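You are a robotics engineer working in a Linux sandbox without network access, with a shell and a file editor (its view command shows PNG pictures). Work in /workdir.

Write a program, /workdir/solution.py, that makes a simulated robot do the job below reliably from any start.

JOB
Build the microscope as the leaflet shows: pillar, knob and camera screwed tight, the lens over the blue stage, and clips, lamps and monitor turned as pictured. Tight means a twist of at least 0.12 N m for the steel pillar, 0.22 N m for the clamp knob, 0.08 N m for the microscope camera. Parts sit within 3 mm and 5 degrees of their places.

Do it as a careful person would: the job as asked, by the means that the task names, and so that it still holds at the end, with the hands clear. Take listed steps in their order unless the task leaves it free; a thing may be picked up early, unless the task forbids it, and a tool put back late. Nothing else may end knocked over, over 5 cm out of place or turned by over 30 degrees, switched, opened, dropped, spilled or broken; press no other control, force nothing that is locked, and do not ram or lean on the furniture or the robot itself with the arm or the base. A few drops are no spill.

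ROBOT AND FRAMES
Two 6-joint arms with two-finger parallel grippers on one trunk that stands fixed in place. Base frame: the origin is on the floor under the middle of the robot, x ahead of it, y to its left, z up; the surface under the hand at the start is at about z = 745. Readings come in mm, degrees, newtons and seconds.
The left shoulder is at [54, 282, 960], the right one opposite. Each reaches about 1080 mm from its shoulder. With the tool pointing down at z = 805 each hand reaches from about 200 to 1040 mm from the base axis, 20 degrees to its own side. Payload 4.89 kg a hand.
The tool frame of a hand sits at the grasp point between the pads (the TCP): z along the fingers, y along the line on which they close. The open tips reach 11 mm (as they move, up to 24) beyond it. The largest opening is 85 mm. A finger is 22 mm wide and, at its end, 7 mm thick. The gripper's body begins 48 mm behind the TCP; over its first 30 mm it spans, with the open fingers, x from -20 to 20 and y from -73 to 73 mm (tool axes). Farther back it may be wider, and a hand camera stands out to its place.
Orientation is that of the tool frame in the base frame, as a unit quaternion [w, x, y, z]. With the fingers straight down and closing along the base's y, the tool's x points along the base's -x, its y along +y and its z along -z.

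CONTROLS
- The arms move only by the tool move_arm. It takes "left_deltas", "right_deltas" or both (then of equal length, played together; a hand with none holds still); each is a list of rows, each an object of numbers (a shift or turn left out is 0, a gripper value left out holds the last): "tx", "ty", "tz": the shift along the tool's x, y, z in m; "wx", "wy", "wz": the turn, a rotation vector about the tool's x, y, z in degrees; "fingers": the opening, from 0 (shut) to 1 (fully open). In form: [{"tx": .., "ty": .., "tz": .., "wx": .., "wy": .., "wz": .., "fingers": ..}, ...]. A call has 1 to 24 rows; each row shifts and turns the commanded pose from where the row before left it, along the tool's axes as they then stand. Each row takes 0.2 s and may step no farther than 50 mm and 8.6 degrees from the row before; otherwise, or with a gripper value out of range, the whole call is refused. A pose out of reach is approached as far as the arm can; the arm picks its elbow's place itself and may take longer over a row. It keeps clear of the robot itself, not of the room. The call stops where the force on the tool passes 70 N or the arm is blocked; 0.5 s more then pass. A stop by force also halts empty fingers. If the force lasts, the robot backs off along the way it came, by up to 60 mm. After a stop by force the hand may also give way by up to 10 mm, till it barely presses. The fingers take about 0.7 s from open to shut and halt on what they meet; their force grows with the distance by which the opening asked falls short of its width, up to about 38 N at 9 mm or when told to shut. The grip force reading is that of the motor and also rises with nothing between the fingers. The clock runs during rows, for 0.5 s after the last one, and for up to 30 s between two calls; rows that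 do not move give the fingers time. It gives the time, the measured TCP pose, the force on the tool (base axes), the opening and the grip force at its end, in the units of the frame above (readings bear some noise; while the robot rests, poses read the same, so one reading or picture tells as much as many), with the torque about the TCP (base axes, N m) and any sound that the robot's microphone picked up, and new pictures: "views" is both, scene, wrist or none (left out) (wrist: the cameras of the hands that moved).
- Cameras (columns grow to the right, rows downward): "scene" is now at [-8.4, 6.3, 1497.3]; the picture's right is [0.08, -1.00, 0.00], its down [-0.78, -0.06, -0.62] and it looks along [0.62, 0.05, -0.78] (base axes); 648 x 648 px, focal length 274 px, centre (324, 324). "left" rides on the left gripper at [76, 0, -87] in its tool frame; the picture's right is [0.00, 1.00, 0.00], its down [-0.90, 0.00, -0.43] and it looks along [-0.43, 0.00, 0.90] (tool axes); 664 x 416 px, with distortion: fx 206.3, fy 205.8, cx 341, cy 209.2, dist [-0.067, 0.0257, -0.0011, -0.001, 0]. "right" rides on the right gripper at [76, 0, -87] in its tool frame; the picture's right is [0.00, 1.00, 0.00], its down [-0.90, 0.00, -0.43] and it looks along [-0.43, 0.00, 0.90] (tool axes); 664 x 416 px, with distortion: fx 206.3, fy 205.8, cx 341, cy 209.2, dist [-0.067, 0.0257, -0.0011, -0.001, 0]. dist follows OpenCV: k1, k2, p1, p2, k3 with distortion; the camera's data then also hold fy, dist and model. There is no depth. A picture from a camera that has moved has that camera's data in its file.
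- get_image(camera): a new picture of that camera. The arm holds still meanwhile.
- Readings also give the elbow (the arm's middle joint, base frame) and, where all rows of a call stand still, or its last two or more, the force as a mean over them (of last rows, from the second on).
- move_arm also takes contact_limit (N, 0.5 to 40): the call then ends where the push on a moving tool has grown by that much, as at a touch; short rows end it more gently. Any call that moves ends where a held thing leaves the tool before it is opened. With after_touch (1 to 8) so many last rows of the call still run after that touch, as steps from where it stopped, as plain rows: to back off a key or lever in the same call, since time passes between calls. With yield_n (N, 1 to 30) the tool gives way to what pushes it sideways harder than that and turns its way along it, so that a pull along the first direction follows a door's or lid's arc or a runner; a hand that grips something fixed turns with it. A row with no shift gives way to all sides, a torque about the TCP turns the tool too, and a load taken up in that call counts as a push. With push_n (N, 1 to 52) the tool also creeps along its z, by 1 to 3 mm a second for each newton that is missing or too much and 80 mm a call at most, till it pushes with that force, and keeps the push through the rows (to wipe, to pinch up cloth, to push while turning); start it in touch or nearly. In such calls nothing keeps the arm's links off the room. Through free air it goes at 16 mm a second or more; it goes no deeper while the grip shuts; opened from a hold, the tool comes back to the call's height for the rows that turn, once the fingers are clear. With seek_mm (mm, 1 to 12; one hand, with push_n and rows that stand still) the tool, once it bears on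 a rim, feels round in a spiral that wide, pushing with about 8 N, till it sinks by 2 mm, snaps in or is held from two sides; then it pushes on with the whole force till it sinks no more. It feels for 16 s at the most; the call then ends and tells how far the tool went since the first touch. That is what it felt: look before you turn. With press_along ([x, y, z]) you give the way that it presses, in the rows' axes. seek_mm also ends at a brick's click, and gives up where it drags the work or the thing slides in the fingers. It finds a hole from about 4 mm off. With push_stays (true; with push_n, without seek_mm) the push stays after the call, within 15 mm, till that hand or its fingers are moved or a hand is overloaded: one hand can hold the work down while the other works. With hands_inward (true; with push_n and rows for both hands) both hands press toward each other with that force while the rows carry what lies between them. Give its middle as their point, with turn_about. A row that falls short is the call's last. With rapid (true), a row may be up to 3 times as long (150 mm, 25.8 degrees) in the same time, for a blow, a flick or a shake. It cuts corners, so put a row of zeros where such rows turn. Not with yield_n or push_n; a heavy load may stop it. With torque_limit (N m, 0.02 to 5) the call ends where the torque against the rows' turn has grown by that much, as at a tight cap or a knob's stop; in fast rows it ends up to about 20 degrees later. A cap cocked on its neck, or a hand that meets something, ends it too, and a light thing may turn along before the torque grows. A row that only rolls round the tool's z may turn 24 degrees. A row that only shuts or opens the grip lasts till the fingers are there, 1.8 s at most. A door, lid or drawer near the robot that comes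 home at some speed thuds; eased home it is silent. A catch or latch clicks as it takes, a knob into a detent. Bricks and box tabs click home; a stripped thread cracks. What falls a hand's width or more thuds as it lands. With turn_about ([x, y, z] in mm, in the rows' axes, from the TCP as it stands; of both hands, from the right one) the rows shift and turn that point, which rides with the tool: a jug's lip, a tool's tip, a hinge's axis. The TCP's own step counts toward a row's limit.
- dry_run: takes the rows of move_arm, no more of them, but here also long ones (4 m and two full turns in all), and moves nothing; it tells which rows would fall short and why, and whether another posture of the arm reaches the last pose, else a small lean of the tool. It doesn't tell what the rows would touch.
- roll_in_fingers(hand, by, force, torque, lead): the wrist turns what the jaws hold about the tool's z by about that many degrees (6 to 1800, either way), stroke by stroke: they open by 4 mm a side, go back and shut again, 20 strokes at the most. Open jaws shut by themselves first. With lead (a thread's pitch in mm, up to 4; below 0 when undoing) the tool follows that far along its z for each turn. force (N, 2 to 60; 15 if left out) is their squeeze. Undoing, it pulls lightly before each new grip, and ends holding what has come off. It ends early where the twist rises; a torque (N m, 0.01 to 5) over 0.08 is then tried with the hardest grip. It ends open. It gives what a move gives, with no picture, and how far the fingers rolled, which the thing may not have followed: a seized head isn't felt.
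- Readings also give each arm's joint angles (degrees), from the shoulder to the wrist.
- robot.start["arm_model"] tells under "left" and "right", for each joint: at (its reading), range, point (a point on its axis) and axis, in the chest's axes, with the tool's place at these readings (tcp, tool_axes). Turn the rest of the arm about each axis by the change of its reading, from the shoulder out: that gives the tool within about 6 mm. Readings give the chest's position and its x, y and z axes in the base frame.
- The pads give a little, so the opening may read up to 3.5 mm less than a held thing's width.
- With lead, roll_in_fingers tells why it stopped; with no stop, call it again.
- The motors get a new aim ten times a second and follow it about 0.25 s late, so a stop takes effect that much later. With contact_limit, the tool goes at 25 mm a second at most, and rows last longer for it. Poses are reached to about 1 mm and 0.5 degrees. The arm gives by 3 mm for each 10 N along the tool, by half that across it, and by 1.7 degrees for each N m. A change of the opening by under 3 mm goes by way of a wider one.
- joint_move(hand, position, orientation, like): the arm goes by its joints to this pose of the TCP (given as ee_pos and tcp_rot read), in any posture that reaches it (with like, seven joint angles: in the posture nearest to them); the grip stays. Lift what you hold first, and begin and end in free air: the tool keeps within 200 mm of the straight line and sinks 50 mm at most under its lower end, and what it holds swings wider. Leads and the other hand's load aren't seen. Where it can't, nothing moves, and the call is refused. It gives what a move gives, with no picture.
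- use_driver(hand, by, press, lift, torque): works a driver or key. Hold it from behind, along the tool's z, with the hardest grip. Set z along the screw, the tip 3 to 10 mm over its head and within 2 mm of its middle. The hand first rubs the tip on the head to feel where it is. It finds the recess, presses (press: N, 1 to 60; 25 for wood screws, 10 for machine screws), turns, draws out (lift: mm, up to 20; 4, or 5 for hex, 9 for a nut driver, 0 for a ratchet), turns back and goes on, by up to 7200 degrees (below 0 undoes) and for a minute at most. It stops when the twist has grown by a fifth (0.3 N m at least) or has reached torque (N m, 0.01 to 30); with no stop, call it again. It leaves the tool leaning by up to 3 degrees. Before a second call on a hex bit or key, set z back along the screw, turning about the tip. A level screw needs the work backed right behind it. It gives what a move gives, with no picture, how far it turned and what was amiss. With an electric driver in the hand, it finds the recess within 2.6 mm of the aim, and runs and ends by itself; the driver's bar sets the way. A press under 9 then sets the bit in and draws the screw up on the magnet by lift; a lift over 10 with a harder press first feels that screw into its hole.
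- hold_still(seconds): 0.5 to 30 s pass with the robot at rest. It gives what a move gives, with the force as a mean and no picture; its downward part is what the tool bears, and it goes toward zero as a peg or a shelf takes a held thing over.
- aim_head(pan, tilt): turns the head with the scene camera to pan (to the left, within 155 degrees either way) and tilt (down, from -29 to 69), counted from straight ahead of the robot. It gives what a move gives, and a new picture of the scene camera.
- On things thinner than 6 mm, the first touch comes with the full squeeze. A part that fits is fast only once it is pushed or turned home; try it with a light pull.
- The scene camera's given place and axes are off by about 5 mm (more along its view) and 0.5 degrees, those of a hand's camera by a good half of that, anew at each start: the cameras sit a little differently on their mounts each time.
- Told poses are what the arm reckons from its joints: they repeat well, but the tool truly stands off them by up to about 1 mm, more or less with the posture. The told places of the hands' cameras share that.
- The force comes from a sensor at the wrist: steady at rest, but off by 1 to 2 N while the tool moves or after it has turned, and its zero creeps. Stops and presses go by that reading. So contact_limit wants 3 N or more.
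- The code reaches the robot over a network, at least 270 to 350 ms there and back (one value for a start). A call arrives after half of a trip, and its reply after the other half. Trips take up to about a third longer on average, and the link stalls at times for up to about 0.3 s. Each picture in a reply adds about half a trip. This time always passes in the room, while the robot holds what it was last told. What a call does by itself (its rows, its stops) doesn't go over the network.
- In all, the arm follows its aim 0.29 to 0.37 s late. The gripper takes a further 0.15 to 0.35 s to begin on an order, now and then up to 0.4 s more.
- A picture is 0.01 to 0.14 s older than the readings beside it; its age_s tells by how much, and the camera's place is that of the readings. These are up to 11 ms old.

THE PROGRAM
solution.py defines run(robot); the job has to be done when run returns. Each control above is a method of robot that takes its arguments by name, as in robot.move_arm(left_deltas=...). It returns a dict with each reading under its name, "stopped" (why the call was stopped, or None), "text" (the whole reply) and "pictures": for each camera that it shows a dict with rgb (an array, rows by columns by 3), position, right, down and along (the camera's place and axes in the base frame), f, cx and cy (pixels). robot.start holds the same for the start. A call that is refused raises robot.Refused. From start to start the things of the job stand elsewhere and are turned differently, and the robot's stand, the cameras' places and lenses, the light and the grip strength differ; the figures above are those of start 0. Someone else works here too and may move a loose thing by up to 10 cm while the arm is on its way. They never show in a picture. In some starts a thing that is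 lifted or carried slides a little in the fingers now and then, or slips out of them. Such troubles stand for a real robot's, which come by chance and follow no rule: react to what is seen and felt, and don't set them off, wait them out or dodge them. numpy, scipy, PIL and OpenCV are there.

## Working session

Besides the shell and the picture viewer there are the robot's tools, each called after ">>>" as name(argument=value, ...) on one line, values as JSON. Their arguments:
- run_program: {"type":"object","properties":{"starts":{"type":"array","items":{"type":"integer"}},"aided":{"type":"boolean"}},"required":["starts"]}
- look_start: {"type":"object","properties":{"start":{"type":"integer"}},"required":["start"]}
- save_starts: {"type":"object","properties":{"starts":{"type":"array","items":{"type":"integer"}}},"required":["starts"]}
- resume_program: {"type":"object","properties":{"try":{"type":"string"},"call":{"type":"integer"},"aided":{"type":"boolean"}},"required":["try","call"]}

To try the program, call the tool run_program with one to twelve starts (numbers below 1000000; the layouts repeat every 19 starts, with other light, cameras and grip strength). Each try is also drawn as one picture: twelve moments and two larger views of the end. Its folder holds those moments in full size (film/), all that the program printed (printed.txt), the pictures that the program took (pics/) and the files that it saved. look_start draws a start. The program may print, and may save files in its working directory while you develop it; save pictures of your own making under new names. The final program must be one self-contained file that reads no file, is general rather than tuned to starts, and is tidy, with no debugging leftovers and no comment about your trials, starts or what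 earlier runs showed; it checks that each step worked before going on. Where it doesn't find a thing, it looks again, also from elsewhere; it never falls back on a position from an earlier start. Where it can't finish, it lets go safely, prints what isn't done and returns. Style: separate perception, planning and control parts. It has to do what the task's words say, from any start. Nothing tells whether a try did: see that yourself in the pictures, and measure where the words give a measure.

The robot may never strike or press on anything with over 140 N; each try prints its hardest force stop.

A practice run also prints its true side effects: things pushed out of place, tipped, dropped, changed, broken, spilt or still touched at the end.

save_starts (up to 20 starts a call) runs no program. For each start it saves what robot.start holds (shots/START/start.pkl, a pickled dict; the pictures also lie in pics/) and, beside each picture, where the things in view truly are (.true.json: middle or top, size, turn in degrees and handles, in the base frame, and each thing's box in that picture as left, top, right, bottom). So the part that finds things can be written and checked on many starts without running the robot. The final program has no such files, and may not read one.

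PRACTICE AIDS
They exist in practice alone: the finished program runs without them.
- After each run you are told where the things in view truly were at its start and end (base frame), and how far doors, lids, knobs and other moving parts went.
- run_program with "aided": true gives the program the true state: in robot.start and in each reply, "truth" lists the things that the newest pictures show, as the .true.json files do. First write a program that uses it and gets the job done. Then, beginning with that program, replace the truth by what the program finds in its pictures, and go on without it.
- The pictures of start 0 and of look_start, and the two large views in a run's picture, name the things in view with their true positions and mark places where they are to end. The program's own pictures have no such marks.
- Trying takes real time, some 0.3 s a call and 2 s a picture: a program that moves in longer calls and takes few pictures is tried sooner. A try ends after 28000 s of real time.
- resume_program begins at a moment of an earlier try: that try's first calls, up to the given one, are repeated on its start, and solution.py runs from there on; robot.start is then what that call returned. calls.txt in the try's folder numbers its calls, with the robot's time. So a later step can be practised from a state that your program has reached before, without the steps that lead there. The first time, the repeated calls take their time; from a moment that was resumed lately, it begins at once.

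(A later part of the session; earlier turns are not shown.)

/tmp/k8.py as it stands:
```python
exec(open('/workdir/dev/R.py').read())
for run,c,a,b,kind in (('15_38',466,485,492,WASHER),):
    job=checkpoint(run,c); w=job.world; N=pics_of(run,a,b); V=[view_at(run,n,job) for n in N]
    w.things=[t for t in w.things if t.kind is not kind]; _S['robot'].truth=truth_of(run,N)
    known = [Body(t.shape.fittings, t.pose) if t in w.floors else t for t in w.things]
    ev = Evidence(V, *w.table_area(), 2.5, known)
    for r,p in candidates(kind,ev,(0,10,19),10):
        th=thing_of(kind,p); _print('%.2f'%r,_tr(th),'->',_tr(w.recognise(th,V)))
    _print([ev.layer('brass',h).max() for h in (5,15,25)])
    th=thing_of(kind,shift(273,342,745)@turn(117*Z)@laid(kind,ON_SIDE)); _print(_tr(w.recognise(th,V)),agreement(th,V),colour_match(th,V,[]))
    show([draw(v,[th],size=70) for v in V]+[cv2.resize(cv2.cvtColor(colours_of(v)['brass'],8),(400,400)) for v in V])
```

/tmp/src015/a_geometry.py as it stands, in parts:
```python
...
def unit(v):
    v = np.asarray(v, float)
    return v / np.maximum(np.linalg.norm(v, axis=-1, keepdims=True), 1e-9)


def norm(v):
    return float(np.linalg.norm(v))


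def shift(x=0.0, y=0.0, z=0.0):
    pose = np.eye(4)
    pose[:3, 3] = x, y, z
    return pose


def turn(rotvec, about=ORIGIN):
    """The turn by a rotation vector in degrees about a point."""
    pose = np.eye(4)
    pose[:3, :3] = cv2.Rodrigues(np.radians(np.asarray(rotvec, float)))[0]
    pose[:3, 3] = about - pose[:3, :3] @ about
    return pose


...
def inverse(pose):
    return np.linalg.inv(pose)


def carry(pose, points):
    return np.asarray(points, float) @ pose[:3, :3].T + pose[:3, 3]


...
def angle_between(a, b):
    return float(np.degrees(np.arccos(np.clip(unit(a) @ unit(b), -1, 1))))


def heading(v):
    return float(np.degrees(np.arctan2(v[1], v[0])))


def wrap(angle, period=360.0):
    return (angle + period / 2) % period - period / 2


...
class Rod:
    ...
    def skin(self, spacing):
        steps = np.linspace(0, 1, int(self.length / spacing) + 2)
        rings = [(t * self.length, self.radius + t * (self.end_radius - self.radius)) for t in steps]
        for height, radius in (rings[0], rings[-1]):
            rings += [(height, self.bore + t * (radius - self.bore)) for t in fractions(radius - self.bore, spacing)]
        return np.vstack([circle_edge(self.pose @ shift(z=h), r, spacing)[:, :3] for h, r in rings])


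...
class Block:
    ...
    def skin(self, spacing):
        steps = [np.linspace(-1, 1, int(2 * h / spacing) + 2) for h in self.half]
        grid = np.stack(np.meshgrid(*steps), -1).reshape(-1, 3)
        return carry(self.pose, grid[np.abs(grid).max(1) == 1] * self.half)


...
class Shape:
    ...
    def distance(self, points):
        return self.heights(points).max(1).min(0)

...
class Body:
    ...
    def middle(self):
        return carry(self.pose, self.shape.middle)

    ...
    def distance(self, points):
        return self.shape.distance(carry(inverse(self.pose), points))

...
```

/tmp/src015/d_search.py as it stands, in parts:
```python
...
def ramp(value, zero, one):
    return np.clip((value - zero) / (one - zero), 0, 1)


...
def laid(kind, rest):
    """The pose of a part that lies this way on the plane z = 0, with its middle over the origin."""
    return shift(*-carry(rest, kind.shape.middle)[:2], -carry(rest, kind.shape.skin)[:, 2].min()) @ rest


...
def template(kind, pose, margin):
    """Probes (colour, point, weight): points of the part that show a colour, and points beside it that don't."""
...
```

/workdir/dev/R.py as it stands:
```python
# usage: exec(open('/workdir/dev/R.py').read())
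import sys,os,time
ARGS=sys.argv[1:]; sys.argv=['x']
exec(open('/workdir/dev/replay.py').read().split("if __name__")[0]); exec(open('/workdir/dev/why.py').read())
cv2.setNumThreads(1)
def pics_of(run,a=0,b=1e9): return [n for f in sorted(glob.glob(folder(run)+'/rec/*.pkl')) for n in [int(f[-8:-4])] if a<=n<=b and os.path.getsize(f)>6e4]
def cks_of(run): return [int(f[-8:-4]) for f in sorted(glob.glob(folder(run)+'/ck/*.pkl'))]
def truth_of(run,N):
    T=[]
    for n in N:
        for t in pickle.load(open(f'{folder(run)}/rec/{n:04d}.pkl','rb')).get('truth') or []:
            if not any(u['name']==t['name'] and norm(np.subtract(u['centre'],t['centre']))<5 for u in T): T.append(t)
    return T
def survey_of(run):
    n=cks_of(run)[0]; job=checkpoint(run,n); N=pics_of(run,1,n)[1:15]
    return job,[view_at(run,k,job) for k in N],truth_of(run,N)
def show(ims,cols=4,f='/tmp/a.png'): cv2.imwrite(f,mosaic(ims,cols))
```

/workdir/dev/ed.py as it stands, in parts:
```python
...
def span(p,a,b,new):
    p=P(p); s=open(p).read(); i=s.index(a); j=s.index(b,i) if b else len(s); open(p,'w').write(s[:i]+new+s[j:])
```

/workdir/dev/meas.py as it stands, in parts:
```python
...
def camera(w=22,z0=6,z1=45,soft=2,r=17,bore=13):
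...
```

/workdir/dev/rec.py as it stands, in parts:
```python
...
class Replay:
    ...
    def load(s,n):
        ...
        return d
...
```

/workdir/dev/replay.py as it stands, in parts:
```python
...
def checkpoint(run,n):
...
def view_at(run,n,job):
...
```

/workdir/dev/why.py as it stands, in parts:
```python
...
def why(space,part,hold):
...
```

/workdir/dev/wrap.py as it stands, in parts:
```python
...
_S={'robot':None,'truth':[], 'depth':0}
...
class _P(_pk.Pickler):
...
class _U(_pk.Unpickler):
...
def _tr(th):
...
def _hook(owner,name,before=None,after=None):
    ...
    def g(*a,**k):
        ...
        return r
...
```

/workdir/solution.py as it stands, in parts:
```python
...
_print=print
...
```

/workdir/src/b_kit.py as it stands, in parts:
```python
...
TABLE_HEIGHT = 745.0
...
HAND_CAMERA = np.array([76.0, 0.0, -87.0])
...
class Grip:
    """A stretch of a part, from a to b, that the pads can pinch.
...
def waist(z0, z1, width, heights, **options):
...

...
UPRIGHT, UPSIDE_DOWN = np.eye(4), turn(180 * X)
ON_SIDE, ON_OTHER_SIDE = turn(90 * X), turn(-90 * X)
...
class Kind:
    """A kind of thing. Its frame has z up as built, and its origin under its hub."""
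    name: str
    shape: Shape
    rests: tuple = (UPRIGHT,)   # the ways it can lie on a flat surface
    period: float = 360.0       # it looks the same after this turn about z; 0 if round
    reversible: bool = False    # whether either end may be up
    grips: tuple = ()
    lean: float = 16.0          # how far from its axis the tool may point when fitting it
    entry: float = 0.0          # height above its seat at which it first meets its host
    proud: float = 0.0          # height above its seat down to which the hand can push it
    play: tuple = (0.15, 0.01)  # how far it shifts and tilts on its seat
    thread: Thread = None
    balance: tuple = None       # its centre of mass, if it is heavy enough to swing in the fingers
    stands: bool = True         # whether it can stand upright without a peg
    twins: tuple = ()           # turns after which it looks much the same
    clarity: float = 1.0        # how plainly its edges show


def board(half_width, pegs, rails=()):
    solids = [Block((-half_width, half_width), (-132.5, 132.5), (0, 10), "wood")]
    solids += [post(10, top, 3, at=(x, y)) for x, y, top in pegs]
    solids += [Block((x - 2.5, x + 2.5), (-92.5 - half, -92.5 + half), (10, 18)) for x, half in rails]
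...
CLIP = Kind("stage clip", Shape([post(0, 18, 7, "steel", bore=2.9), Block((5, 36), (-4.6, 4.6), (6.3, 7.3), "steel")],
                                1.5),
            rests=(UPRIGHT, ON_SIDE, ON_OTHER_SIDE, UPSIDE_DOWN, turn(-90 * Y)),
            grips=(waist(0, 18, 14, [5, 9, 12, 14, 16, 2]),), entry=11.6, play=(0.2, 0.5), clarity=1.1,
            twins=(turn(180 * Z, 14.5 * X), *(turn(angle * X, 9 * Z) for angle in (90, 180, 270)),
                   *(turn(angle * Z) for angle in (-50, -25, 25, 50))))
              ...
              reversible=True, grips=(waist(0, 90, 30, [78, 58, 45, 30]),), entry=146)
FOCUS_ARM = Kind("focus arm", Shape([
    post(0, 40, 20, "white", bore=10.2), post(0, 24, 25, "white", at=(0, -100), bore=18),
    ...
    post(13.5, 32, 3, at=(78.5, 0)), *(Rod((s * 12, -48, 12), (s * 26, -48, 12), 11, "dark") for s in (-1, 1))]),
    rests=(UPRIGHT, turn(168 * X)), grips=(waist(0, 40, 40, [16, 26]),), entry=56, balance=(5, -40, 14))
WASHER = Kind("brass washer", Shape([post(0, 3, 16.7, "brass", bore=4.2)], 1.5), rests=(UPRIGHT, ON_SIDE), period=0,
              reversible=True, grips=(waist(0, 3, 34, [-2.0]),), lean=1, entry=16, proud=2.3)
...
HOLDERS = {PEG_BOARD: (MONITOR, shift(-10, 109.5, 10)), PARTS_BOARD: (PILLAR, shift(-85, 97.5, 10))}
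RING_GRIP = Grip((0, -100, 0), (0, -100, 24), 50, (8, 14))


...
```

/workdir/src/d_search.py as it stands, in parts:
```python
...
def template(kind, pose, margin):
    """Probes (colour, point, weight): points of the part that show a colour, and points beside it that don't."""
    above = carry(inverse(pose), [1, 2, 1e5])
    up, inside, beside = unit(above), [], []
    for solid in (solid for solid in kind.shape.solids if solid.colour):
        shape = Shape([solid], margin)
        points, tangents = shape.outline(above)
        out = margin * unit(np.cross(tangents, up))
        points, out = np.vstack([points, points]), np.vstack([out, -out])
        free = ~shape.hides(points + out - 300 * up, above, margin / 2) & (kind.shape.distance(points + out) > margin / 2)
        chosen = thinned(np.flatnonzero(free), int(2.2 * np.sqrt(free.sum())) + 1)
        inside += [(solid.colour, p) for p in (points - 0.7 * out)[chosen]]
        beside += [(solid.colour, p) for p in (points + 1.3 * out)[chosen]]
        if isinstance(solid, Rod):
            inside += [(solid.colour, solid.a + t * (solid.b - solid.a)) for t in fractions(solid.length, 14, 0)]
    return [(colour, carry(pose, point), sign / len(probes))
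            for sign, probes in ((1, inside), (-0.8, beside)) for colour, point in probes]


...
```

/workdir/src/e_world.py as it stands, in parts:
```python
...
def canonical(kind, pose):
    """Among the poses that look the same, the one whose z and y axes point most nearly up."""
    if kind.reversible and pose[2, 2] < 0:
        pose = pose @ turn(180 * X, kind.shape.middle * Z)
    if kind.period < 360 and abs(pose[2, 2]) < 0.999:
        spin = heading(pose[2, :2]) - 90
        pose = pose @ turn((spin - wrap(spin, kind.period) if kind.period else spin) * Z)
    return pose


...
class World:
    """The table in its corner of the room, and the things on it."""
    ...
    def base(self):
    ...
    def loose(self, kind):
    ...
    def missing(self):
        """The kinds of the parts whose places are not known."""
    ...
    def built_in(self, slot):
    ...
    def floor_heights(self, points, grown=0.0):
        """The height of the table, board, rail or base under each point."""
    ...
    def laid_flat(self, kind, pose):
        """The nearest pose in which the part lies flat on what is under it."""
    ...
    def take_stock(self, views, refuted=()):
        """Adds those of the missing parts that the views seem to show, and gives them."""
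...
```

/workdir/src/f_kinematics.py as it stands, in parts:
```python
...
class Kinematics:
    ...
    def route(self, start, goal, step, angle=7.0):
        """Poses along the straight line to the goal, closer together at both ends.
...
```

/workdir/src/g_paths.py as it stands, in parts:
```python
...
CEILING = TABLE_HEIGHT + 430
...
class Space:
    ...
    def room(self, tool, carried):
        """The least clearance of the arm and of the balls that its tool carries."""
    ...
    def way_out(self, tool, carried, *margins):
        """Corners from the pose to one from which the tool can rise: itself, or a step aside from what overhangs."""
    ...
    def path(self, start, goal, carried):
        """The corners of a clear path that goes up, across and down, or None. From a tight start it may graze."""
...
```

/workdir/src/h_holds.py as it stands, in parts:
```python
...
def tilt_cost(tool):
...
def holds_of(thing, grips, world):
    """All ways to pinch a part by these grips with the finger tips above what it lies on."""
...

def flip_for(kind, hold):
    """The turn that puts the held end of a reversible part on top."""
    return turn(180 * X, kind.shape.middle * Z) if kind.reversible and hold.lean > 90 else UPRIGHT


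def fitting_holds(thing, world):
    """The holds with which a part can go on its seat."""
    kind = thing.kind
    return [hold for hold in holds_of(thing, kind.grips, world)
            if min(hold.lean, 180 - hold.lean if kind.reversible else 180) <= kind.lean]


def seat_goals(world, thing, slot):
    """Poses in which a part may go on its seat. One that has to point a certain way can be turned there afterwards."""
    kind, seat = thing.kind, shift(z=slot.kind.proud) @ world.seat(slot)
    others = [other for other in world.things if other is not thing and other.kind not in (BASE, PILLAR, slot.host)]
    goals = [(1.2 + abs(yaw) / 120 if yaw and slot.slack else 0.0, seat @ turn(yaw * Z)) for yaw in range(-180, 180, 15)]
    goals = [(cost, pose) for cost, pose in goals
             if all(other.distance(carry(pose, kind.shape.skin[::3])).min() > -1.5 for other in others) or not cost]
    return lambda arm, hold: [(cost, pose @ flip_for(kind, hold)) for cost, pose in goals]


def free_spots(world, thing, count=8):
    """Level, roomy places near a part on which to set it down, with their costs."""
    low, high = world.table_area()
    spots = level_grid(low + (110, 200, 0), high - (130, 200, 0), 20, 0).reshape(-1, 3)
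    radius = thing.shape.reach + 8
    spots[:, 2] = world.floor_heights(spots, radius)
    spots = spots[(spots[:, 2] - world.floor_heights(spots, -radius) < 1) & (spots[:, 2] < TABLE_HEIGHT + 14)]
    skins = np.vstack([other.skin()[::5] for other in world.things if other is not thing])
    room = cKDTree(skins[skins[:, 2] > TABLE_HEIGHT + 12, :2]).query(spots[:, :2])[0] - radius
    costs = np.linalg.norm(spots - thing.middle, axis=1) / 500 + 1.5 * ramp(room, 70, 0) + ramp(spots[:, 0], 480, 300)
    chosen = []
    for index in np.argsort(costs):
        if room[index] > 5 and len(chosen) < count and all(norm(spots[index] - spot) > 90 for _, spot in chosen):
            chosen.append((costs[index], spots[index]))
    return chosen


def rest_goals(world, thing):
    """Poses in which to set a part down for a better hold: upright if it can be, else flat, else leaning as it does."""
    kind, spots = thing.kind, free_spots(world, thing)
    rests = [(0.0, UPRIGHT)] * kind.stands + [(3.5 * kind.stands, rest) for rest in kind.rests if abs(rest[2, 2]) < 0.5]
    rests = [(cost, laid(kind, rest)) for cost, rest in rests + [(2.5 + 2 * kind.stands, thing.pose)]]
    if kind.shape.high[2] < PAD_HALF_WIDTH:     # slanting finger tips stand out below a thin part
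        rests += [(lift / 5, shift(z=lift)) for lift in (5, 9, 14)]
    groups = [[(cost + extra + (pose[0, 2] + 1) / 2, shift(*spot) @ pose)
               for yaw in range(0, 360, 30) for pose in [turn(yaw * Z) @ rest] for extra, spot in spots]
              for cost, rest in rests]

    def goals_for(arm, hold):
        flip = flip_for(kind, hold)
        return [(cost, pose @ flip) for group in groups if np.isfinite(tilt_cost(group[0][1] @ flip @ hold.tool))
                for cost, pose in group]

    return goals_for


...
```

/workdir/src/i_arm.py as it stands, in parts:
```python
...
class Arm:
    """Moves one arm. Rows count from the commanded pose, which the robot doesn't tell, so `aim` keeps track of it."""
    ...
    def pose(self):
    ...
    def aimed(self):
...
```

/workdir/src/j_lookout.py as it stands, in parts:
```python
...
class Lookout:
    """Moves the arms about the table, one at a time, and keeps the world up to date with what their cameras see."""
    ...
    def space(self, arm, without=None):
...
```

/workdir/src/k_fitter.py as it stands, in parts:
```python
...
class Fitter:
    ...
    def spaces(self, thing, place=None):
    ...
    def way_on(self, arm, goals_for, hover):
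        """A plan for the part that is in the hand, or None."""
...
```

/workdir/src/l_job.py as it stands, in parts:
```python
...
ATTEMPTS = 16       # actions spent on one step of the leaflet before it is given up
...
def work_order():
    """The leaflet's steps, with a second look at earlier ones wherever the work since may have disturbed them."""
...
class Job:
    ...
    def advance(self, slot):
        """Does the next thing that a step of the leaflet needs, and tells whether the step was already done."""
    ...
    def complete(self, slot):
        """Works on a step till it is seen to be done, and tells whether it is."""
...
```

View /tmp/a.png

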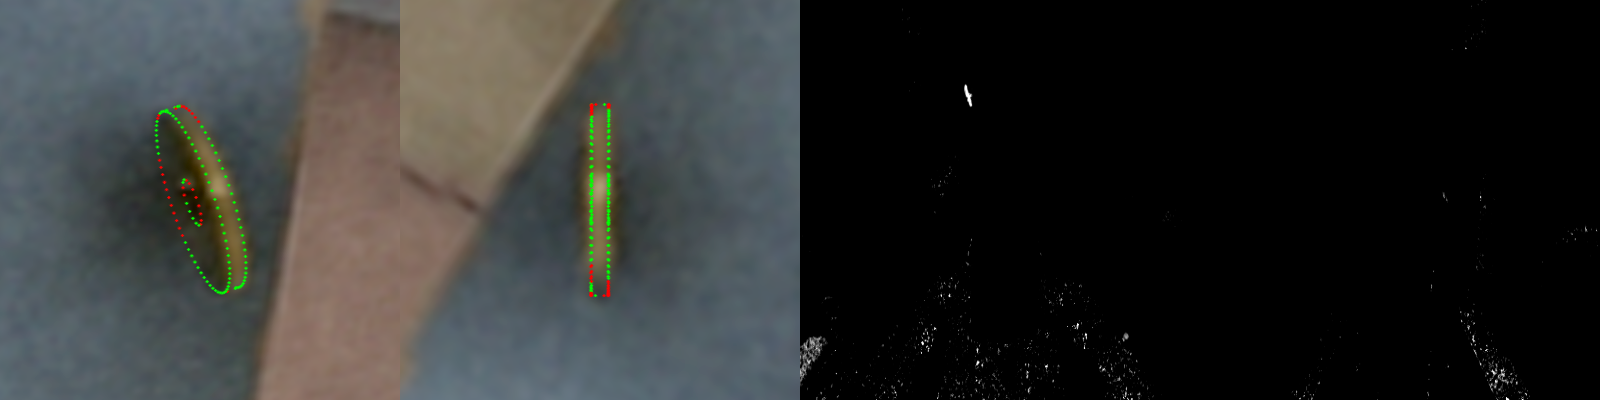

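```bash
cd /workdir && export OMP_NUM_THREADS=1 && python3 - <<'E'
import sys; sys.path.insert(0,'/workdir/dev'); from ed import *
sub('d','''        inside += [(solid.colour, p) for p in (points - 0.7 * out)[chosen]]
''','''        depth = np.where(shape.distance(points - 0.7 * out) < 1, 0.7, 0.2)[:, None]
        inside += [(solid.colour, p) for p in (points - depth * out)[chosen]]
''')
sub('h','''    rests = [(cost, laid(kind, rest)) for cost, rest in rests + [(2.5 + 2 * kind.stands, thing.pose)]]
''','''    rests += [(2.5 + 6 * kind.stands, thing.pose)] * (not thing.set_downs)
    rests = [(cost, laid(kind, rest)) for cost, rest in rests]
''')
E
python3 /tmp/k8.py | head -3; cat > /tmp/k9.py <<'E'
exec(open('/workdir/dev/R.py').read())
for c,p,w in template(WASHER,laid(WASHER,ON_SIDE),4): _print(p,round(w,2),end='; ')
E
python3 /tmp/k9.py
```

```text
0.34  brass washer sc0.00 tilt90 err[-9.3  8.2  0.7] truetilt90 ->  brass washer sc0.15 tilt90 err[-8.8 13.1  0.7] truetilt90
0.24  brass washer sc0.00 tilt90 err[ 58.2 -76.8  19.7] truetilt90 ->  brass washer sc0.08 tilt90 err[ 56.4 -75.3  10.7] truetilt90
0.24  brass washer sc0.00 tilt90 err[ 58.2 -89.3  19.7] truetilt90 ->  brass washer sc0.09 tilt90 err[ 56.3 -90.7  10.7] truetilt90
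[-13.9   0.   16.7] 0.05; [15.6 -1.3 22.6] 0.05; [ 4.  -1.3 32.9] 0.05; [-11.   -1.3  29.2] 0.05; [-16.5  -1.3  18.7] 0.05; [-3.8 -1.3 18.3] 0.05; [-11.    1.3   4.2] 0.05; [ 0.   1.3 -0. ] 0.05; [13.8  1.3  7.2] 0.05; [-1.6  1.3 12.8] 0.05; [-16.5  -1.3  14.7] 0.05; [-7.7 -1.3  1.9] 0.05; [ 7.8 -1.3  1.9] 0.05; [15.6 -1.3 10.8] 0.05; [ 1.6 -1.3 12.8] 0.05; [13.8  1.3 26.2] 0.05; [ 4.   1.3 32.9] 0.05; [-11.    1.3  29.2] 0.05; [ 3.9  1.3 18.3] 0.05; [-21.9   0.   16.7] -0.04; [15.6  6.7 22.6] -0.04; [ 4.   6.7 32.9] -0.04; [-11.    6.7  29.2] -0.04; [-16.5   6.7  18.7] -0.04; [-3.8  6.7 18.3] -0.04; [-11.   -6.7   4.2] -0.04; [ 0.  -6.7 -0. ] -0.04; [13.8 -6.7  7.2] -0.04; [-1.6 -6.7 12.8] -0.04; [-16.5   6.7  14.7] -0.04; [-7.7  6.7  1.9] -0.04; [7.8 6.7 1.9] -0.04; [15.6  6.7 10.8] -0.04; [ 1.6  6.7 12.8] -0.04; [13.8 -6.7 26.2] -0.04; [ 4.  -6.7 32.9] -0.04; [-11.   -6.7  29.2] -0.04; [ 3.9 -6.7 18.3] -0.04; 
```

```bash
cd /workdir && export OMP_NUM_THREADS=1 && python3 - <<'E'
import sys; sys.path.insert(0,'/workdir/dev'); from ed import *
sub('d','''        depth = np.where(shape.distance(points - 0.7 * out) < 1, 0.7, 0.2)[:, None]
        inside += [(solid.colour, p) for p in (points - depth * out)[chosen]]
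''','''        within = (points - 0.7 * out)[chosen]
        within += margin * unit(shape.middle - within) * (shape.distance(within) > -1)[:, None]
        inside += [(solid.colour, p) for p in within]
''')
E
python3 /tmp/k8.py | head -2; cat > dev/t_survey.py <<'E'
exec(open('/workdir/dev/R.py').read())
_say=lambda *a:0
for run in ARGS:
    job=checkpoint(run,cks_of(run)[1]); w=job.world; N=pics_of(run,1,60)[1:15]; V=[view_at(run,k,job) for k in N]; T=_S['robot'].truth=truth_of(run,N[-1:]+N)
    w.things=[t for t in w.things if not t.kind.grips]; t0=time.time(); r=w.take_stock(V)
    _print(run,'%.0fs'%(time.time()-t0),[k.name for k in w.missing()],*[_tr(t)+';' for t in r if t.score<0.42 or min(norm(t.middle-u['centre']) for u in T if u['name'].endswith(t.kind.name))>3.5])
E
(python3 dev/t_survey.py 15_38 15_39 15_40 15_41 & python3 dev/t_survey.py 15_42 15_43 15_44 15_45; wait)
```

```text
0.44  brass washer sc0.00 tilt90 err[-1.8  3.2 10.7] truetilt90 ->  brass washer sc0.34 tilt90 err[-1.1  1.   0.7] truetilt90
0.25  brass washer sc0.00 tilt0 err[-6.8 -4.3  4.5] truetilt90 ->  brass washer sc0.12 tilt0 err[ -6.4   1.5 -14.5] truetilt90
15_38 26s []
15_39 20s []
15_40 20s []
15_41 22s []
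15_42 32s []
15_43 20s []
15_44 23s []
15_45 22s []
```

```bash
cd /workdir && export OMP_NUM_THREADS=1 && cat > dev/fake.py <<'E'
# pretends that every move works
out=[]
_say=lambda *a:0
def travel(a,corners,step=35):
    a.aim=a.told=inverse(a.camera.bias)@corners[-1]
    if a.load: a.load.pose=a.pose@inverse(a.hold.tool)
Arm.travel=travel
def setf(a,*o): a.opening=o[-1]
Arm.set_fingers=setf
def pinch(a,w): a.opening=w; return True
Arm.pinch=pinch; Arm.creep=lambda a,g,*x:travel(a,[g]) or True; Arm.follow=lambda a,p,**k:travel(a,p) or True; Arm.roll=lambda *a:True; Arm.can_reach=lambda *a:True
class FV:
    def __init__(s,a): s.eye=carry(a.pose,HAND_CAMERA); s.camera=a.camera
Arm.picture=lambda a,f:FV(a)
def ok(w,t,v): t.score=w.base.score=0.7
World.recognise=World.confirm=World.track=World.track_seated=ok; World.gone_from=lambda *a:[]
pose_in_hand=lambda l,g,v:l.pose
_hook(Fitter,'workable',lambda *a:time.process_time(),lambda m,p,f,pl,t,*a:out.append('-' if not p else '%s%d/%.1f'%(p.arm.side[0],round(p.hold.lean),p.hold.cost+p.take.cost+p.leave.cost)))
_hook(Fitter,'swivel',lambda f,t,a,*x:out.append('T%d'%a)); _hook(Fitter,'set_down',lambda f,p:out.append('DOWN%.0f'%angle_between(p.leave.pose[:3,2],Z)))
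_hook(Fitter,'make_room',lambda *a:out.append('ROOM'))
def print(*a): out.append('!'+a[0][8:30])
E
cat > dev/t_rests.py <<'E'
exec(open('/workdir/dev/R.py').read()); exec(open('/workdir/dev/fake.py').read())
run,seed=ARGS[0],int(ARGS[1]); rng=np.random.default_rng(seed); ATTEMPTS=7
done=set()
for c in cks_of(run)[1:]:
    job=checkpoint(run,c); slot=list(work_order())[job._n-1]; kind=slot.kind
    if job.world.built_in(slot) or kind in done or ARGS[2:] and kind.name.split()[-1] not in ARGS[2:]: continue
    done.add(kind)
    for i,rest in enumerate(kind.rests):
        job=checkpoint(run,c); w=job.world; th=w.loose(kind)[0]; th.score=0.99; out.clear(); t0=time.time()
        for _ in range(999):
            p=shift(*(w.base.middle[:2]+rng.uniform(-1,1,2)*(180,330)),TABLE_HEIGHT)@turn(rng.uniform(0,360)*Z)@laid(kind,rest)
            th.pose=w.laid_flat(kind,p)
            if all(o.distance(th.skin()).min()>-0.3 and th.distance(o.skin()).min()>-0.3 for o in w.things if o is not th) and np.ptp(w.floor_heights(th.skin()))<1: break
        at=th.middle; r=job.complete(slot)
        _print('ok ' if r else 'BAD',kind.name,i,at.round(),' '.join(out),'%.0fs'%(time.time()-t0),flush=True)
E
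(timeout 560 python3 dev/t_rests.py 15_45 1 > /tmp/o1 2>&1 & timeout 560 python3 dev/t_rests.py 15_45 2 > /tmp/o2 2>&1; wait); cut -c1-200 /tmp/o1; grep -v "^ok" /tmp/o2 | cut -c1-200
```

```text
ok  stage clip 0 [641. -32. 754.] r0/0.2 1s
ok  stage clip 1 [352. 196. 752.] - l30/3.6 DOWN0 l0/0.2 2s
ok  stage clip 2 [461. 219. 752.] - - - - !there is no way to tak l0/0.2 2s
ok  stage clip 3 [ 416. -129.  764.] - - r135/2.7 DOWN90 - r30/2.7 DOWN0 r0/0.2 35s
ok  stage clip 4 [443.  19. 786.] - l30/2.9 DOWN0 l0/0.2 5s
ok  spot lamp 0 [ 442. -196.  763.] - r105/1.8 DOWN90 r45/1.4 3s
ok  spot lamp 1 [ 528. -225.  763.] r45/2.0 1s
ok  spot lamp 2 [357.  47. 784.] r0/0.4 2s
ok  steel pillar 0 [365. 121. 818.] l0/0.0 l0/0.0 2s
Traceback (most recent call last):
  File "/workdir/dev/t_rests.py", line 14, in <module>
    at=th.middle; r=job.complete(slot)
                    ~~~~~~~~~~~~^^^^^^
  File "wrap.py", line 35, in g
  File "/workdir/src/l_job.py", line 122, in complete
    if self.advance(slot):
       ~~~~~~~~~~~~^^^^^^
  File "wrap.py", line 35, in g
  File "/workdir/src/l_job.py", line 88, in advance
    self.fetch(slot)
    ~~~~~~~~~~^^^^^^
  File "/workdir/src/l_job.py", line 63, in fetch
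    self.lookout.lose([thing], refuted=[thing])
    ~~~~~~~~~~~~~~~~~^^^^^^^^^^^^^^^^^^^^^^^^^^
  File "/workdir/src/j_lookout.py", line 161, in lose
    self.search(views, things[0].middle, refuted)
    ~~~~~~~~~~~^^^^^^^^^^^^^^^^^^^^^^^^^^^^^^^^^^
  File "/workdir/src/j_lookout.py", line 150, in search
    self.take_stock(views, refuted)
    ~~~~~~~~~~~~~~~^^^^^^^^^^^^^^^^
  File "/workdir/src/j_lookout.py", line 125, in take_stock
    for thing in self.world.take_stock(views, refuted):
                 ~~~~~~~~~~~~~~~~~~~~~^^^^^^^^^^^^^^^^
  File "wrap.py", line 35, in g
  File "/workdir/src/e_world.py", line 248, in take_stock
    evidence = Evidence(views, *self.table_area(), 2.5, known)
  File "/workdir/src/d_search.py", line 98, in __init__
    self.masks = [unexplained(view, known) for view in views]
                  ~~~~~~~~~~~^^^^^^^^^^^^^
  File "/workdir/src/d_search.py", line 88, in unexplained
    return cv2.erode(blank_out(np.uint8(255) * (floor_labels(view) > 0), view, known), np.ones((3, 3), np.uint8))
                                                ~~~~~~~~~~~~^^^^^^
  File "/workdir/src/d_search.py", line 38, in floor_labels
    labels = np.full(view.rgb.shape[:2], not view.floors, np.uint8)
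                     ^^^^^^^^
AttributeError: 'FV' object has no attribute 'rgb'
Traceback (most recent call last):
  File "/workdir/dev/t_rests.py", line 14, in <module>
    at=th.middle; r=job.complete(slot)
                    ~~~~~~~~~~~~^^^^^^
  File "wrap.py", line 35, in g
  File "/workdir/src/l_job.py", line 122, in complete
    if self.advance(slot):
       ~~~~~~~~~~~~^^^^^^
  File "wrap.py", line 35, in g
  File "/workdir/src/l_job.py", line 88, in advance
    self.fetch(slot)
    ~~~~~~~~~~^^^^^^
  File "/workdir/src/l_job.py", line 63, in fetch
    self.lookout.lose([thing], refuted=[thing])
    ~~~~~~~~~~~~~~~~~^^^^^^^^^^^^^^^^^^^^^^^^^^
  File "/workdir/src/j_lookout.py", line 161, in lose
    self.search(views, things[0].middle, refuted)
    ~~~~~~~~~~~^^^^^^^^^^^^^^^^^^^^^^^^^^^^^^^^^^
  File "/workdir/src/j_lookout.py", line 150, in search
    self.take_stock(views, refuted)
    ~~~~~~~~~~~~~~~^^^^^^^^^^^^^^^^
  File "/workdir/src/j_lookout.py", line 125, in take_stock
    for thing in self.world.take_stock(views, refuted):
                 ~~~~~~~~~~~~~~~~~~~~~^^^^^^^^^^^^^^^^
  File "wrap.py", line 35, in g
  File "/workdir/src/e_world.py", line 248, in take_stock
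    evidence = Evidence(views, *self.table_area(), 2.5, known)
  File "/workdir/src/d_search.py", line 98, in __init__
    self.masks = [unexplained(view, known) for view in views]
                  ~~~~~~~~~~~^^^^^^^^^^^^^
  File "/workdir/src/d_search.py", line 88, in unexplained
    return cv2.erode(blank_out(np.uint8(255) * (floor_labels(view) > 0), view, known), np.ones((3, 3), np.uint8))
                                                ~~~~~~~~~~~~^^^^^^
  File "/workdir/src/d_search.py", line 38, in floor_labels
    labels = np.full(view.rgb.shape[:2], not view.floors, np.uint8)
                     ^^^^^^^^
AttributeError: 'FV' object has no attribute 'rgb'
```

```bash
cd /workdir && export OMP_NUM_THREADS=1 && cat dev/why.py && cat >> dev/fake.py <<'E'
Lookout.lose=lambda *a,**k:out.append('LOSE')
E
python3 - <<'E'
import sys; sys.path.insert(0,'/workdir/dev'); from ed import *
sub('/workdir/dev/t_rests.py',"at=th.middle; r=job.complete(slot)","""at=th.middle; r=False
        try:
            for _ in range(7): r=r or job.advance(slot)
        except Mishap as e: out.append(str(e)); _P(open(f'/tmp/bad_{kind.name.split()[-1]}{i}_{seed}.pkl','wb')).dump((job,th,slot))""")
E
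(timeout 560 python3 dev/t_rests.py 15_45 1 > /tmp/o1 2>&1 & timeout 560 python3 dev/t_rests.py 15_45 2 > /tmp/o2 2>&1; wait); tail -n +10 /tmp/o1 | cut -c1-200 | tail -22; grep -v "^ok" /tmp/o2 | cut -c1-200 | tail
```

```text
from collections import Counter
def why(space,part,hold):
    tool, shut = part.pose @ hold.tool, hand_balls(hold.width)
    if not np.isfinite(tilt_cost(tool)): return 'tilt'
    if part.distance(carry(tool, shut[:, :3])).min() < -1.2: return 'self'
    L=space.kinematics.links(tool)
    if abs(space.kinematics.roll_of(tool)) > 160: return 'roll'
    if L is None: return 'ik'
    for nm,(P,R) in dict(links=(L[:,:3],L[:,3]),hand=(carry(tool,shut[:,:3]),shut[:,3])).items():
        if space.room_for(P,R)<GRAZING:
            if Space(space.kinematics,space.table,[]).room_for(P,R)<GRAZING: return nm+(' table' if (P[:,2]-R).min()<746 else ' wall')
            return nm+' '+min(((b.distance(P)-R).min(),getattr(getattr(b,'kind',None),'name','hand')) for b,_,_ in space.boxes)[1]
    return 'ok' if station(space,part,hold) else 'open'
def explain(job,thing,slot=None,every=False):
    W=job.world; k=thing.kind
    holds=holds_of(thing,k.grips,W) if every else fitting_holds(thing,W); sp=job.fitter.spaces(thing)
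    print(k.name,thing.middle,'z',thing.pose[:3,2],'x',thing.pose[:3,0],len(holds),'holds; base',W.base.pose[:3,3],round(heading(W.base.pose[:3,0])),'table',W.table.pose[:3,3])
    for arm in sp:
        R=[why(sp[arm][0],thing,h) for h in holds]
        print(' ',arm.side,dict(Counter(R)))
        good=[h for h,r in zip(holds,R) if r=='ok']
        print('   good',[(round(h.lean),h.width,round(h.cost,1)) for h in sorted(good,key=lambda h:h.cost)][:8])
        if slot:
            g=seat_goals(W,thing,slot); print('   seat',dict(Counter(why(sp[arm][0],thing.at(p),h) for h in good for c,p in g(arm,h))))
    if slot:
        for i,p in zip(range(4),transfers(thing,holds,sp,g)): print('   ',_plan(p),round(heading((inverse(W.seat(slot))@p.leave.pose)[:3,0])))
BAD steel pillar 1 [652. 277. 755.] - - - - there is no way to take the steel pillar 1s
ok  spacer sleeve 0 [ 689. -202.  790.] r15/0.2 1s
ok  spacer sleeve 1 [431. 206. 760.] - l45/1.0 DOWN0 l15/0.2 5s
ok  focus arm 0 [ 446. -237.  775.] r0/0.1 1s
BAD focus arm 1 [ 474. -263.  774.] - - r120/2.4 DOWN168 - - - - there is no way to take the focus arm 7s
ok  brass washer 0 [ 438. -115.  756.] r0/0.8 1s
BAD brass washer 1 [ 641. -184.  762.] - - r60/1.6 DOWN90 - - r90/0.5 DOWN90 - - r90/0.5 DOWN90 - - r90/0.5 DOWN90 - - r90/0.5 DOWN90 - - r90/0.5 DOWN90 - - r90/0.5 DOWN90 88s
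ok  clamp knob 0 [ 413. -141.  764.] r0/0.0 r0/0.0 3s
ok  clamp knob 1 [419. 213. 762.] - l30/2.0 DOWN0 l0/0.0 l0/0.0 9s
ok  clamp knob 2 [ 642. -267.  754.] - - r135/2.7 DOWN90 - r45/1.3 DOWN0 r0/0.0 r0/0.0 25s
ok  zoom lens 0 [416. -68. 791.] r0/0.5 2s
ok  zoom lens 1 [ 496. -221.  777.] - r30/1.3 DOWN0 r0/0.5 7s
ok  zoom lens 2 [ 563. -136.  801.] - - r120/1.5 DOWN85 - r30/1.3 DOWN0 r0/0.5 36s
ok  microscope camera 0 [ 375. -163.  778.] r0/0.0 r0/0.0 2s
BAD microscope camera 1 [600.  66. 786.] - - - - there is no way to take the microscope camera 1s
ok  microscope camera 2 [542. 309. 778.] - - l135/1.0 DOWN90 - r45/1.0 DOWN0 r0/0.0 r0/0.0 13s
ok  small monitor 0 [401. 174. 804.] l0/0.0 1s
BAD small monitor 1 [ 699. -273.  753.] - - r90/3.8 DOWN90 r45/5.0 there is no clear path 12s
ok  small monitor 2 [ 529. -217.  763.] - - r90/3.8 DOWN90 r60/4.0 T-59 r0/0.0 11s
BAD stage clip 1 [ 410. -265.  762.] - - - - there is no way to take the stage clip 1s
BAD stage clip 2 [579.  69. 771.] - - - - there is no way to take the stage clip 1s
BAD focus arm 1 [ 471. -244.  774.] - - r120/2.4 DOWN168 - - - - there is no way to take the focus arm 7s
BAD microscope camera 2 [454. 177. 768.] - - l180/0.0 DOWN180 - - - - there is no way to take the microscope camera 13s
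BAD small monitor 1 [362.  10. 753.] - - r90/3.8 DOWN90 r45/5.0 there is no clear path 15s
```

```bash
cd /workdir && export OMP_NUM_THREADS=1 && cat > dev/bad.py <<'E'
exec(open('/workdir/dev/R.py').read()); exec(open('/workdir/dev/fake.py').read())
for f in ARGS:
    job,th,slot=_U(open(f'/tmp/bad_{f}.pkl','rb')).load(); W=job.world; k=th.kind
    holds=holds_of(th,k.grips,W); sp=job.fitter.spaces(th); g=rest_goals(W,th)
    _print(f,th.middle,'z',th.pose[:3,2],'x',th.pose[:3,0],len(holds),'holds; spots',[s.round() for c,s in free_spots(W,th)][:3])
    for arm in sp:
        R=[why(sp[arm][0],th,h) for h in holds]; good=[h for h,r in zip(holds,R) if r=='ok']
        _print(' ',arm.side,dict(Counter(R)),sorted({round(h.lean) for h in good}),dict(Counter(why(sp[arm][0],th.at(p),h) for h in good[::3] for c,p in g(arm,h)[::5])))
E
ls /tmp/bad_*; python3 dev/bad.py pillar1_1 clip1_2 clip2_2 camera1_1 camera2_2 washer1_1
```

```text
/tmp/bad_arm1_1.pkl
/tmp/bad_arm1_2.pkl
/tmp/bad_camera1_1.pkl
/tmp/bad_camera2_2.pkl
/tmp/bad_clip1_2.pkl
/tmp/bad_clip2_1.pkl
/tmp/bad_clip2_2.pkl
/tmp/bad_monitor1_1.pkl
/tmp/bad_monitor1_2.pkl
/tmp/bad_pillar1_1.pkl
pillar1_1 [652.3 276.7 754.8] z [0.2 1.  0. ] x [-1.   0.2  0. ] 134 holds; spots [array([750., 471., 745.]), array([750., 371., 745.])]
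  left {'hand table': 4, 'hand small monitor': 18, 'hand peg board': 4, 'hand leaflet': 8, 'self': 100} [] {}
  right {'roll': 2, 'ik': 16, 'links hand': 8, 'links spot lamp': 8, 'self': 100} [] {}
clip1_2 [ 410.2 -265.3  762. ] z [1.  0.2 0. ] x [-0.2  1.   0. ] 124 holds; spots [array([ 530., -409.,  745.]), array([ 430., -409.,  745.]), array([ 570., -209.,  755.])]
  left {'hand table': 10, 'open': 6, 'hand hand': 35, 'links hand': 44, 'self': 24, 'hand focus arm': 5} [] {}
  right {'roll': 50, 'self': 24, 'ik': 9, 'open': 36, 'hand focus arm': 5} [] {}
clip2_2 [579.2  69.4 771.4] z [-0.8  0.6  0. ] x [0.6 0.8 0. ] 124 holds; spots [array([590., 211., 745.]), array([730., 351., 745.]), array([710., 451., 745.])]
  left {'links spot lamp': 5, 'open': 40, 'links leaflet': 5, 'self': 24, 'roll': 50} [] {}
  right {'hand base': 7, 'hand hand': 36, 'open': 6, 'links hand': 36, 'links leaflet': 10, 'self': 24, 'hand leaflet': 5} [] {}
camera1_1 [600.1  65.6 785.9] z [0.5 0.9 0. ] x [-0.9  0.5  0. ] 36 holds; spots [array([ 490., -209.,  755.]), array([730., 371., 745.]), array([ 550., -289.,  755.])]
  left {'links zoom lens': 4, 'links hand': 18, 'links clamp knob': 6, 'hand hand': 5, 'links leaflet': 2, 'hand leaflet': 1} [] {}
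  right {'hand spacer sleeve': 2, 'links spot lamp': 2, 'links focus arm': 4, 'links clamp knob': 12, 'hand clamp knob': 3, 'open': 4, 'ik': 4, 'roll': 4, 'hand focus arm': 1} [] {}
camera2_2 [729.6 371.  768. ] z [ 0. -0. -1.] x [0.4 0.9 0. ] 72 holds; spots [array([730., 371., 745.]), array([730., 471., 745.]), array([590., 191., 745.])]
  left {'links small monitor': 12, 'links table': 2, 'hand small monitor': 4, 'ok': 31, 'open': 6, 'links wall': 10, 'ik': 2, 'roll': 4, 'hand leaflet': 1} [135, 150, 165, 180] {}
  right {'ik': 60, 'roll': 6, 'links clamp knob': 4, 'links focus arm': 1, 'links table': 1} [] {}Traceback (most recent call last):
  File "/workdir/dev/bad.py", line 3, in <module>
    job,th,slot=_U(open(f'/tmp/bad_{f}.pkl','rb')).load(); W=job.world; k=th.kind
                   ~~~~^^^^^^^^^^^^^^^^^^^^^^^^^^
FileNotFoundError: [Errno 2] No such file or directory: '/tmp/bad_washer1_1.pkl'
```

```bash
cd /workdir && export OMP_NUM_THREADS=1 && python3 - <<'E'
import sys; sys.path.insert(0,'/workdir/dev'); from ed import *
span('h','def flip_for','def fitting_holds','''def alike_for(kind, hold):
    """Of the turns that leave a part looking the same, the one with its held end on top and the hand on its y side."""
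    flip = turn(180 * X, kind.shape.middle * Z) if kind.reversible and hold.lean > 90 else UPRIGHT
    return kind.spin_near(-90 - heading((flip @ hold.tool)[:3, 2])) @ flip


''')
sub('h','''    return lambda arm, hold: [(cost, pose @ flip_for(kind, hold)) for cost, pose in goals]''','''    return lambda arm, hold: [(cost, pose @ alike) for alike in [alike_for(kind, hold)] for cost, pose in goals]''')
sub('h','''        flip = flip_for(kind, hold)
        return [(cost, pose @ flip) for group in groups if np.isfinite(tilt_cost(group[0][1] @ flip @ hold.tool))''','''        alike = alike_for(kind, hold)
        return [(cost, pose @ alike) for group in groups if np.isfinite(tilt_cost(group[0][1] @ alike @ hold.tool))''')
sub('h','''        rests += [(lift / 5, shift(z=lift)) for lift in (5, 9, 14)]''','''        rests = [(lift / 8, shift(z=lift)) for lift in (0, 6, 12, 16)]''')
sub('h',"+ ramp(spots[:, 0], 480, 300)","+ np.abs(spots[:, 0] - 560) / 250")
sub('b','''    clarity: float = 1.0        # how plainly its edges show
''','''    clarity: float = 1.0        # how plainly its edges show

    def spin_near(self, angle):
        """The turn about z, nearest to this angle, after which it looks the same."""
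        return turn((angle - wrap(angle, self.period) if self.period else angle) * Z)
''')
sub('e','''        spin = heading(pose[2, :2]) - 90
        pose = pose @ turn((spin - wrap(spin, kind.period) if kind.period else spin) * Z)
''','''        pose = pose @ kind.spin_near(heading(pose[2, :2]) - 90)
''')
sub('e',"if kind.period < 360 and abs(pose[2, 2]) < 0.999:","if abs(pose[2, 2]) < 0.999:")
sub('b',"[5, 9, 12, 14, 16, 2]","[5, 9, 12, 14, 16, 19, 22, 2]")
sub('b',"rests=(UPRIGHT, turn(168 * X)), grips=(waist(0, 40, 40, [16, 26]),), entry=56, balance=(5, -40, 14))","""rests=(UPRIGHT, turn(168 * X), turn(-90 * Y)), grips=(waist(0, 40, 40, [16, 26]), RING_GRIP), entry=56,
    balance=(5, -40, 14))""")
sub('b',"RING_GRIP = Grip((0, -100, 0), (0, -100, 24), 50, (8, 14))\n","")
sub('b',"FOCUS_ARM = Kind(","RING_GRIP = Grip((0, -100, 0), (0, -100, 24), 50, (8, 14), cost=4.0)\nFOCUS_ARM = Kind(")
E
(timeout 570 python3 dev/t_rests.py 15_45 1 clip pillar arm washer camera monitor > /tmp/o1 2>&1 & timeout 570 python3 dev/t_rests.py 15_45 2 clip pillar arm washer camera monitor > /tmp/o2 2>&1; wait); grep -v " 0 \[" /tmp/o1 /tmp/o2 -h | cut -c1-200
```

```text
ok  stage clip 1 [352. 196. 752.] - l30/3.6 DOWN0 l0/0.2 5s
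BAD stage clip 2 [461. 219. 752.] - - l90/2.6 DOWN90 - - l90/2.6 DOWN90 - - l90/2.6 DOWN90 - - l90/2.6 DOWN90 - - l90/2.6 DOWN90 - - l90/2.6 DOWN90 - - l90/2.6 DOWN90 70s
ok  stage clip 3 [ 416. -129.  764.] - - r150/2.1 DOWN90 - r60/2.5 DOWN0 r0/0.2 38s
ok  stage clip 4 [443.  19. 786.] - l30/2.9 DOWN0 l0/0.2 5s
BAD steel pillar 1 [357.  47. 755.] - - - - there is no way to take the steel pillar 2s
BAD focus arm 1 [ 474. -263.  774.] - - r120/2.4 DOWN168 - - - - there is no way to take the focus arm 25s
BAD focus arm 2 [ 496. -221.  811.] - - - - there is no way to take the focus arm 2s
ok  brass washer 1 [ 575. -118.  772.] - r60/0.9 DOWN0 r0/0.8 3s
BAD microscope camera 1 [600.  66. 786.] - - - - there is no way to take the microscope camera 1s
ok  microscope camera 2 [542. 309. 778.] - - l135/1.1 DOWN90 - r45/1.0 DOWN0 r0/0.0 r0/0.0 11s
BAD small monitor 1 [ 699. -273.  753.] - - r90/3.8 DOWN90 r45/5.0 there is no clear path 12s
ok  small monitor 2 [ 529. -217.  763.] - - r90/3.8 DOWN90 r60/4.0 T-59 r0/0.0 13s
ok  stage clip 1 [ 410. -265.  762.] - - r90/3.8 DOWN90 - r30/3.2 DOWN0 r0/0.2 12s
BAD stage clip 2 [579.  69. 771.] - - - - there is no way to take the stage clip 1s
ok  stage clip 3 [498. 140. 754.] - - l165/3.3 DOWN180 - - l135/2.9 DOWN90 - l45/2.9 DOWN0 l0/0.2 47s
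ok  stage clip 4 [570. 337. 776.] - - l120/2.8 DOWN90 - l45/2.8 DOWN0 l0/0.2 20s
ok  steel pillar 1 [507. 291. 765.] l45/1.2 l0/0.0 1s
BAD focus arm 1 [698. 334. 764.] - - l120/2.7 DOWN168 - - - - there is no way to take the focus arm 27s
BAD focus arm 2 [ 425. -259.  811.] - - - - there is no way to take the focus arm 2s
BAD brass washer 1 [358. 110. 762.] - - - - there is no way to take the brass washer 1s
ok  microscope camera 1 [ 565. -197.  777.] - r60/0.8 DOWN0 r0/0.0 r0/0.0 2s
ok  microscope camera 2 [ 400. -183.  778.] - - r150/0.5 DOWN90 - r45/1.0 DOWN0 r0/0.0 r0/0.0 11s
BAD small monitor 1 [ 450. -264.  763.] - - r90/3.8 DOWN90 r45/5.0 there is no clear path 13s
ok  small monitor 2 [ 434. -193.  763.] - - r90/3.8 DOWN90 r60/4.0 T-29 r0/0.0 12s
```

```bash
cd /workdir && export OMP_NUM_THREADS=1 && python3 dev/bad.py pillar1_1 arm2_1 arm1_1 clip2_2 washer1_2; cat > /tmp/k10.py <<'E'
exec(open('/workdir/dev/R.py').read()); exec(open('/workdir/dev/fake.py').read())
job,th,slot=_U(open(f'/tmp/bad_monitor1_1.pkl','rb')).load(); W=job.world; arm=job.lookout.active; sp=job.lookout.space(arm)
_print(arm.side,arm.load is not None,arm.aimed[:3,3],arm.aimed[:3,2], sp.way_out(arm.aimed,arm.carried,10,3) is not None)
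p=job.fitter.way_on(arm,seat_goals(W,th,slot),34)
if p:
    g=shift(z=64)@p.leave.pose@arm.hold.tool; _print(g[:3,3],g[:3,2],sp.way_out(g,arm.carried,10,3) is not None)
    a,b=(shift(z=CEILING-30-q[2,3])@q for q in (arm.aimed,g)); _print([round(sp.room(q,arm.carried),0) for q in arm.kinematics.route(a,b,16,12)])
job=checkpoint('15_45',70); W=job.world; th=W.loose(CLIP)[0]
for r in CLIP.rests[1:3]:
  for yaw in (0,90,180,270):
    th.pose=W.laid_flat(CLIP,shift(560,250,745)@turn(yaw*Z)@laid(CLIP,r)); H=[h for h in holds_of(th,CLIP.grips,W) if h.lean<70]; sp=job.fitter.spaces(th)
    _print(th.pose[:3,2],dict(Counter((round(h.lean),why(sp[job.lookout.arms[0]][0],th,h)) for h in H)))
E
python3 /tmp/k10.py
```

```text
pillar1_1 [356.5  47.  754.8] z [0.3 1.  0. ] x [-1.   0.3  0. ] 162 holds; spots [array([750., 471., 745.]), array([750., 371., 745.])]
  left {'hand table': 3, 'hand microscope camera': 9, 'hand hand': 12, 'links hand': 30, 'self': 108} [] {}
  right {'roll': 6, 'hand microscope camera': 30, 'ok': 14, 'links clamp knob': 2, 'self': 108, 'hand table': 2} [105, 120, 135, 150] {'ik': 40, 'roll': 8, 'links table': 1, 'links leaflet': 1}
arm2_1 [ 496.  -220.8  811.5] z [-1.   0.2  0. ] x [ 0. -0.  1.] 328 holds; spots [array([ 450., -229.,  755.]), array([ 750., -289.,  745.]), array([750., 471., 745.])]
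  left {'self': 328} [] {}
  right {'self': 328} [] {}
arm1_1 [ 449.6 -229.   774. ] z [-0.2  0.1 -1. ] x [-0.6 -0.8  0. ] 768 holds; spots [array([ 450., -229.,  755.]), array([750., 471., 745.]), array([ 750., -289.,  745.])]
  left {'self': 621, 'open': 3, 'ok': 1, 'roll': 40, 'hand hand': 11, 'links hand': 56, 'ik': 36} [120] {}
  right {'self': 621, 'open': 10, 'ok': 115, 'roll': 20, 'hand parts board': 2} [120, 135, 150, 165, 180] {'hand parts board': 2, 'ik': 5, 'links parts board': 1, 'links spot lamp': 1, 'roll': 1}
clip2_2 [579.2  69.4 771.4] z [-0.8  0.6  0. ] x [0.6 0.8 0. ] 156 holds; spots [array([570., 211., 745.]), array([ 530., -409.,  745.]), array([710., 351., 745.])]
  left {'links spot lamp': 5, 'open': 49, 'hand base': 1, 'links leaflet': 7, 'self': 32, 'roll': 62} [] {}
  right {'hand base': 7, 'hand hand': 40, 'open': 6, 'links hand': 50, 'links leaflet': 14, 'self': 32, 'hand leaflet': 7} [] {}
washer1_2 [358.1 109.6 761.7] z [0. 1. 0.] x [-1.  0.  0.] 74 holds; spots [array([550., 211., 745.]), array([ 550., -229.,  755.]), array([ 470., -149.,  755.])]
  left {'hand table': 5, 'hand microscope camera': 61, 'self': 4, 'links focus arm': 2, 'roll': 1, 'open': 1} [] {}
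  right {'roll': 5, 'hand microscope camera': 13, 'hand hand': 14, 'links hand': 29, 'links clamp knob': 4, 'hand table': 2, 'self': 4, 'links focus arm': 2, 'open': 1} [] {}
right False [663.2 -77.2 972.7] [-0.7  0.1 -0.7] TrueTraceback (most recent call last):
  File "/tmp/k10.py", line 4, in <module>
    p=job.fitter.way_on(arm,seat_goals(W,th,slot),34)
  File "/workdir/src/k_fitter.py", line 108, in way_on
    leave = np.isfinite(tilt_cost(goal @ hold.tool)) and station(space, arm.load.at(goal), hold)
                                                                        ^^^^^^^^^^^
AttributeError: 'NoneType' object has no attribute 'at'
```

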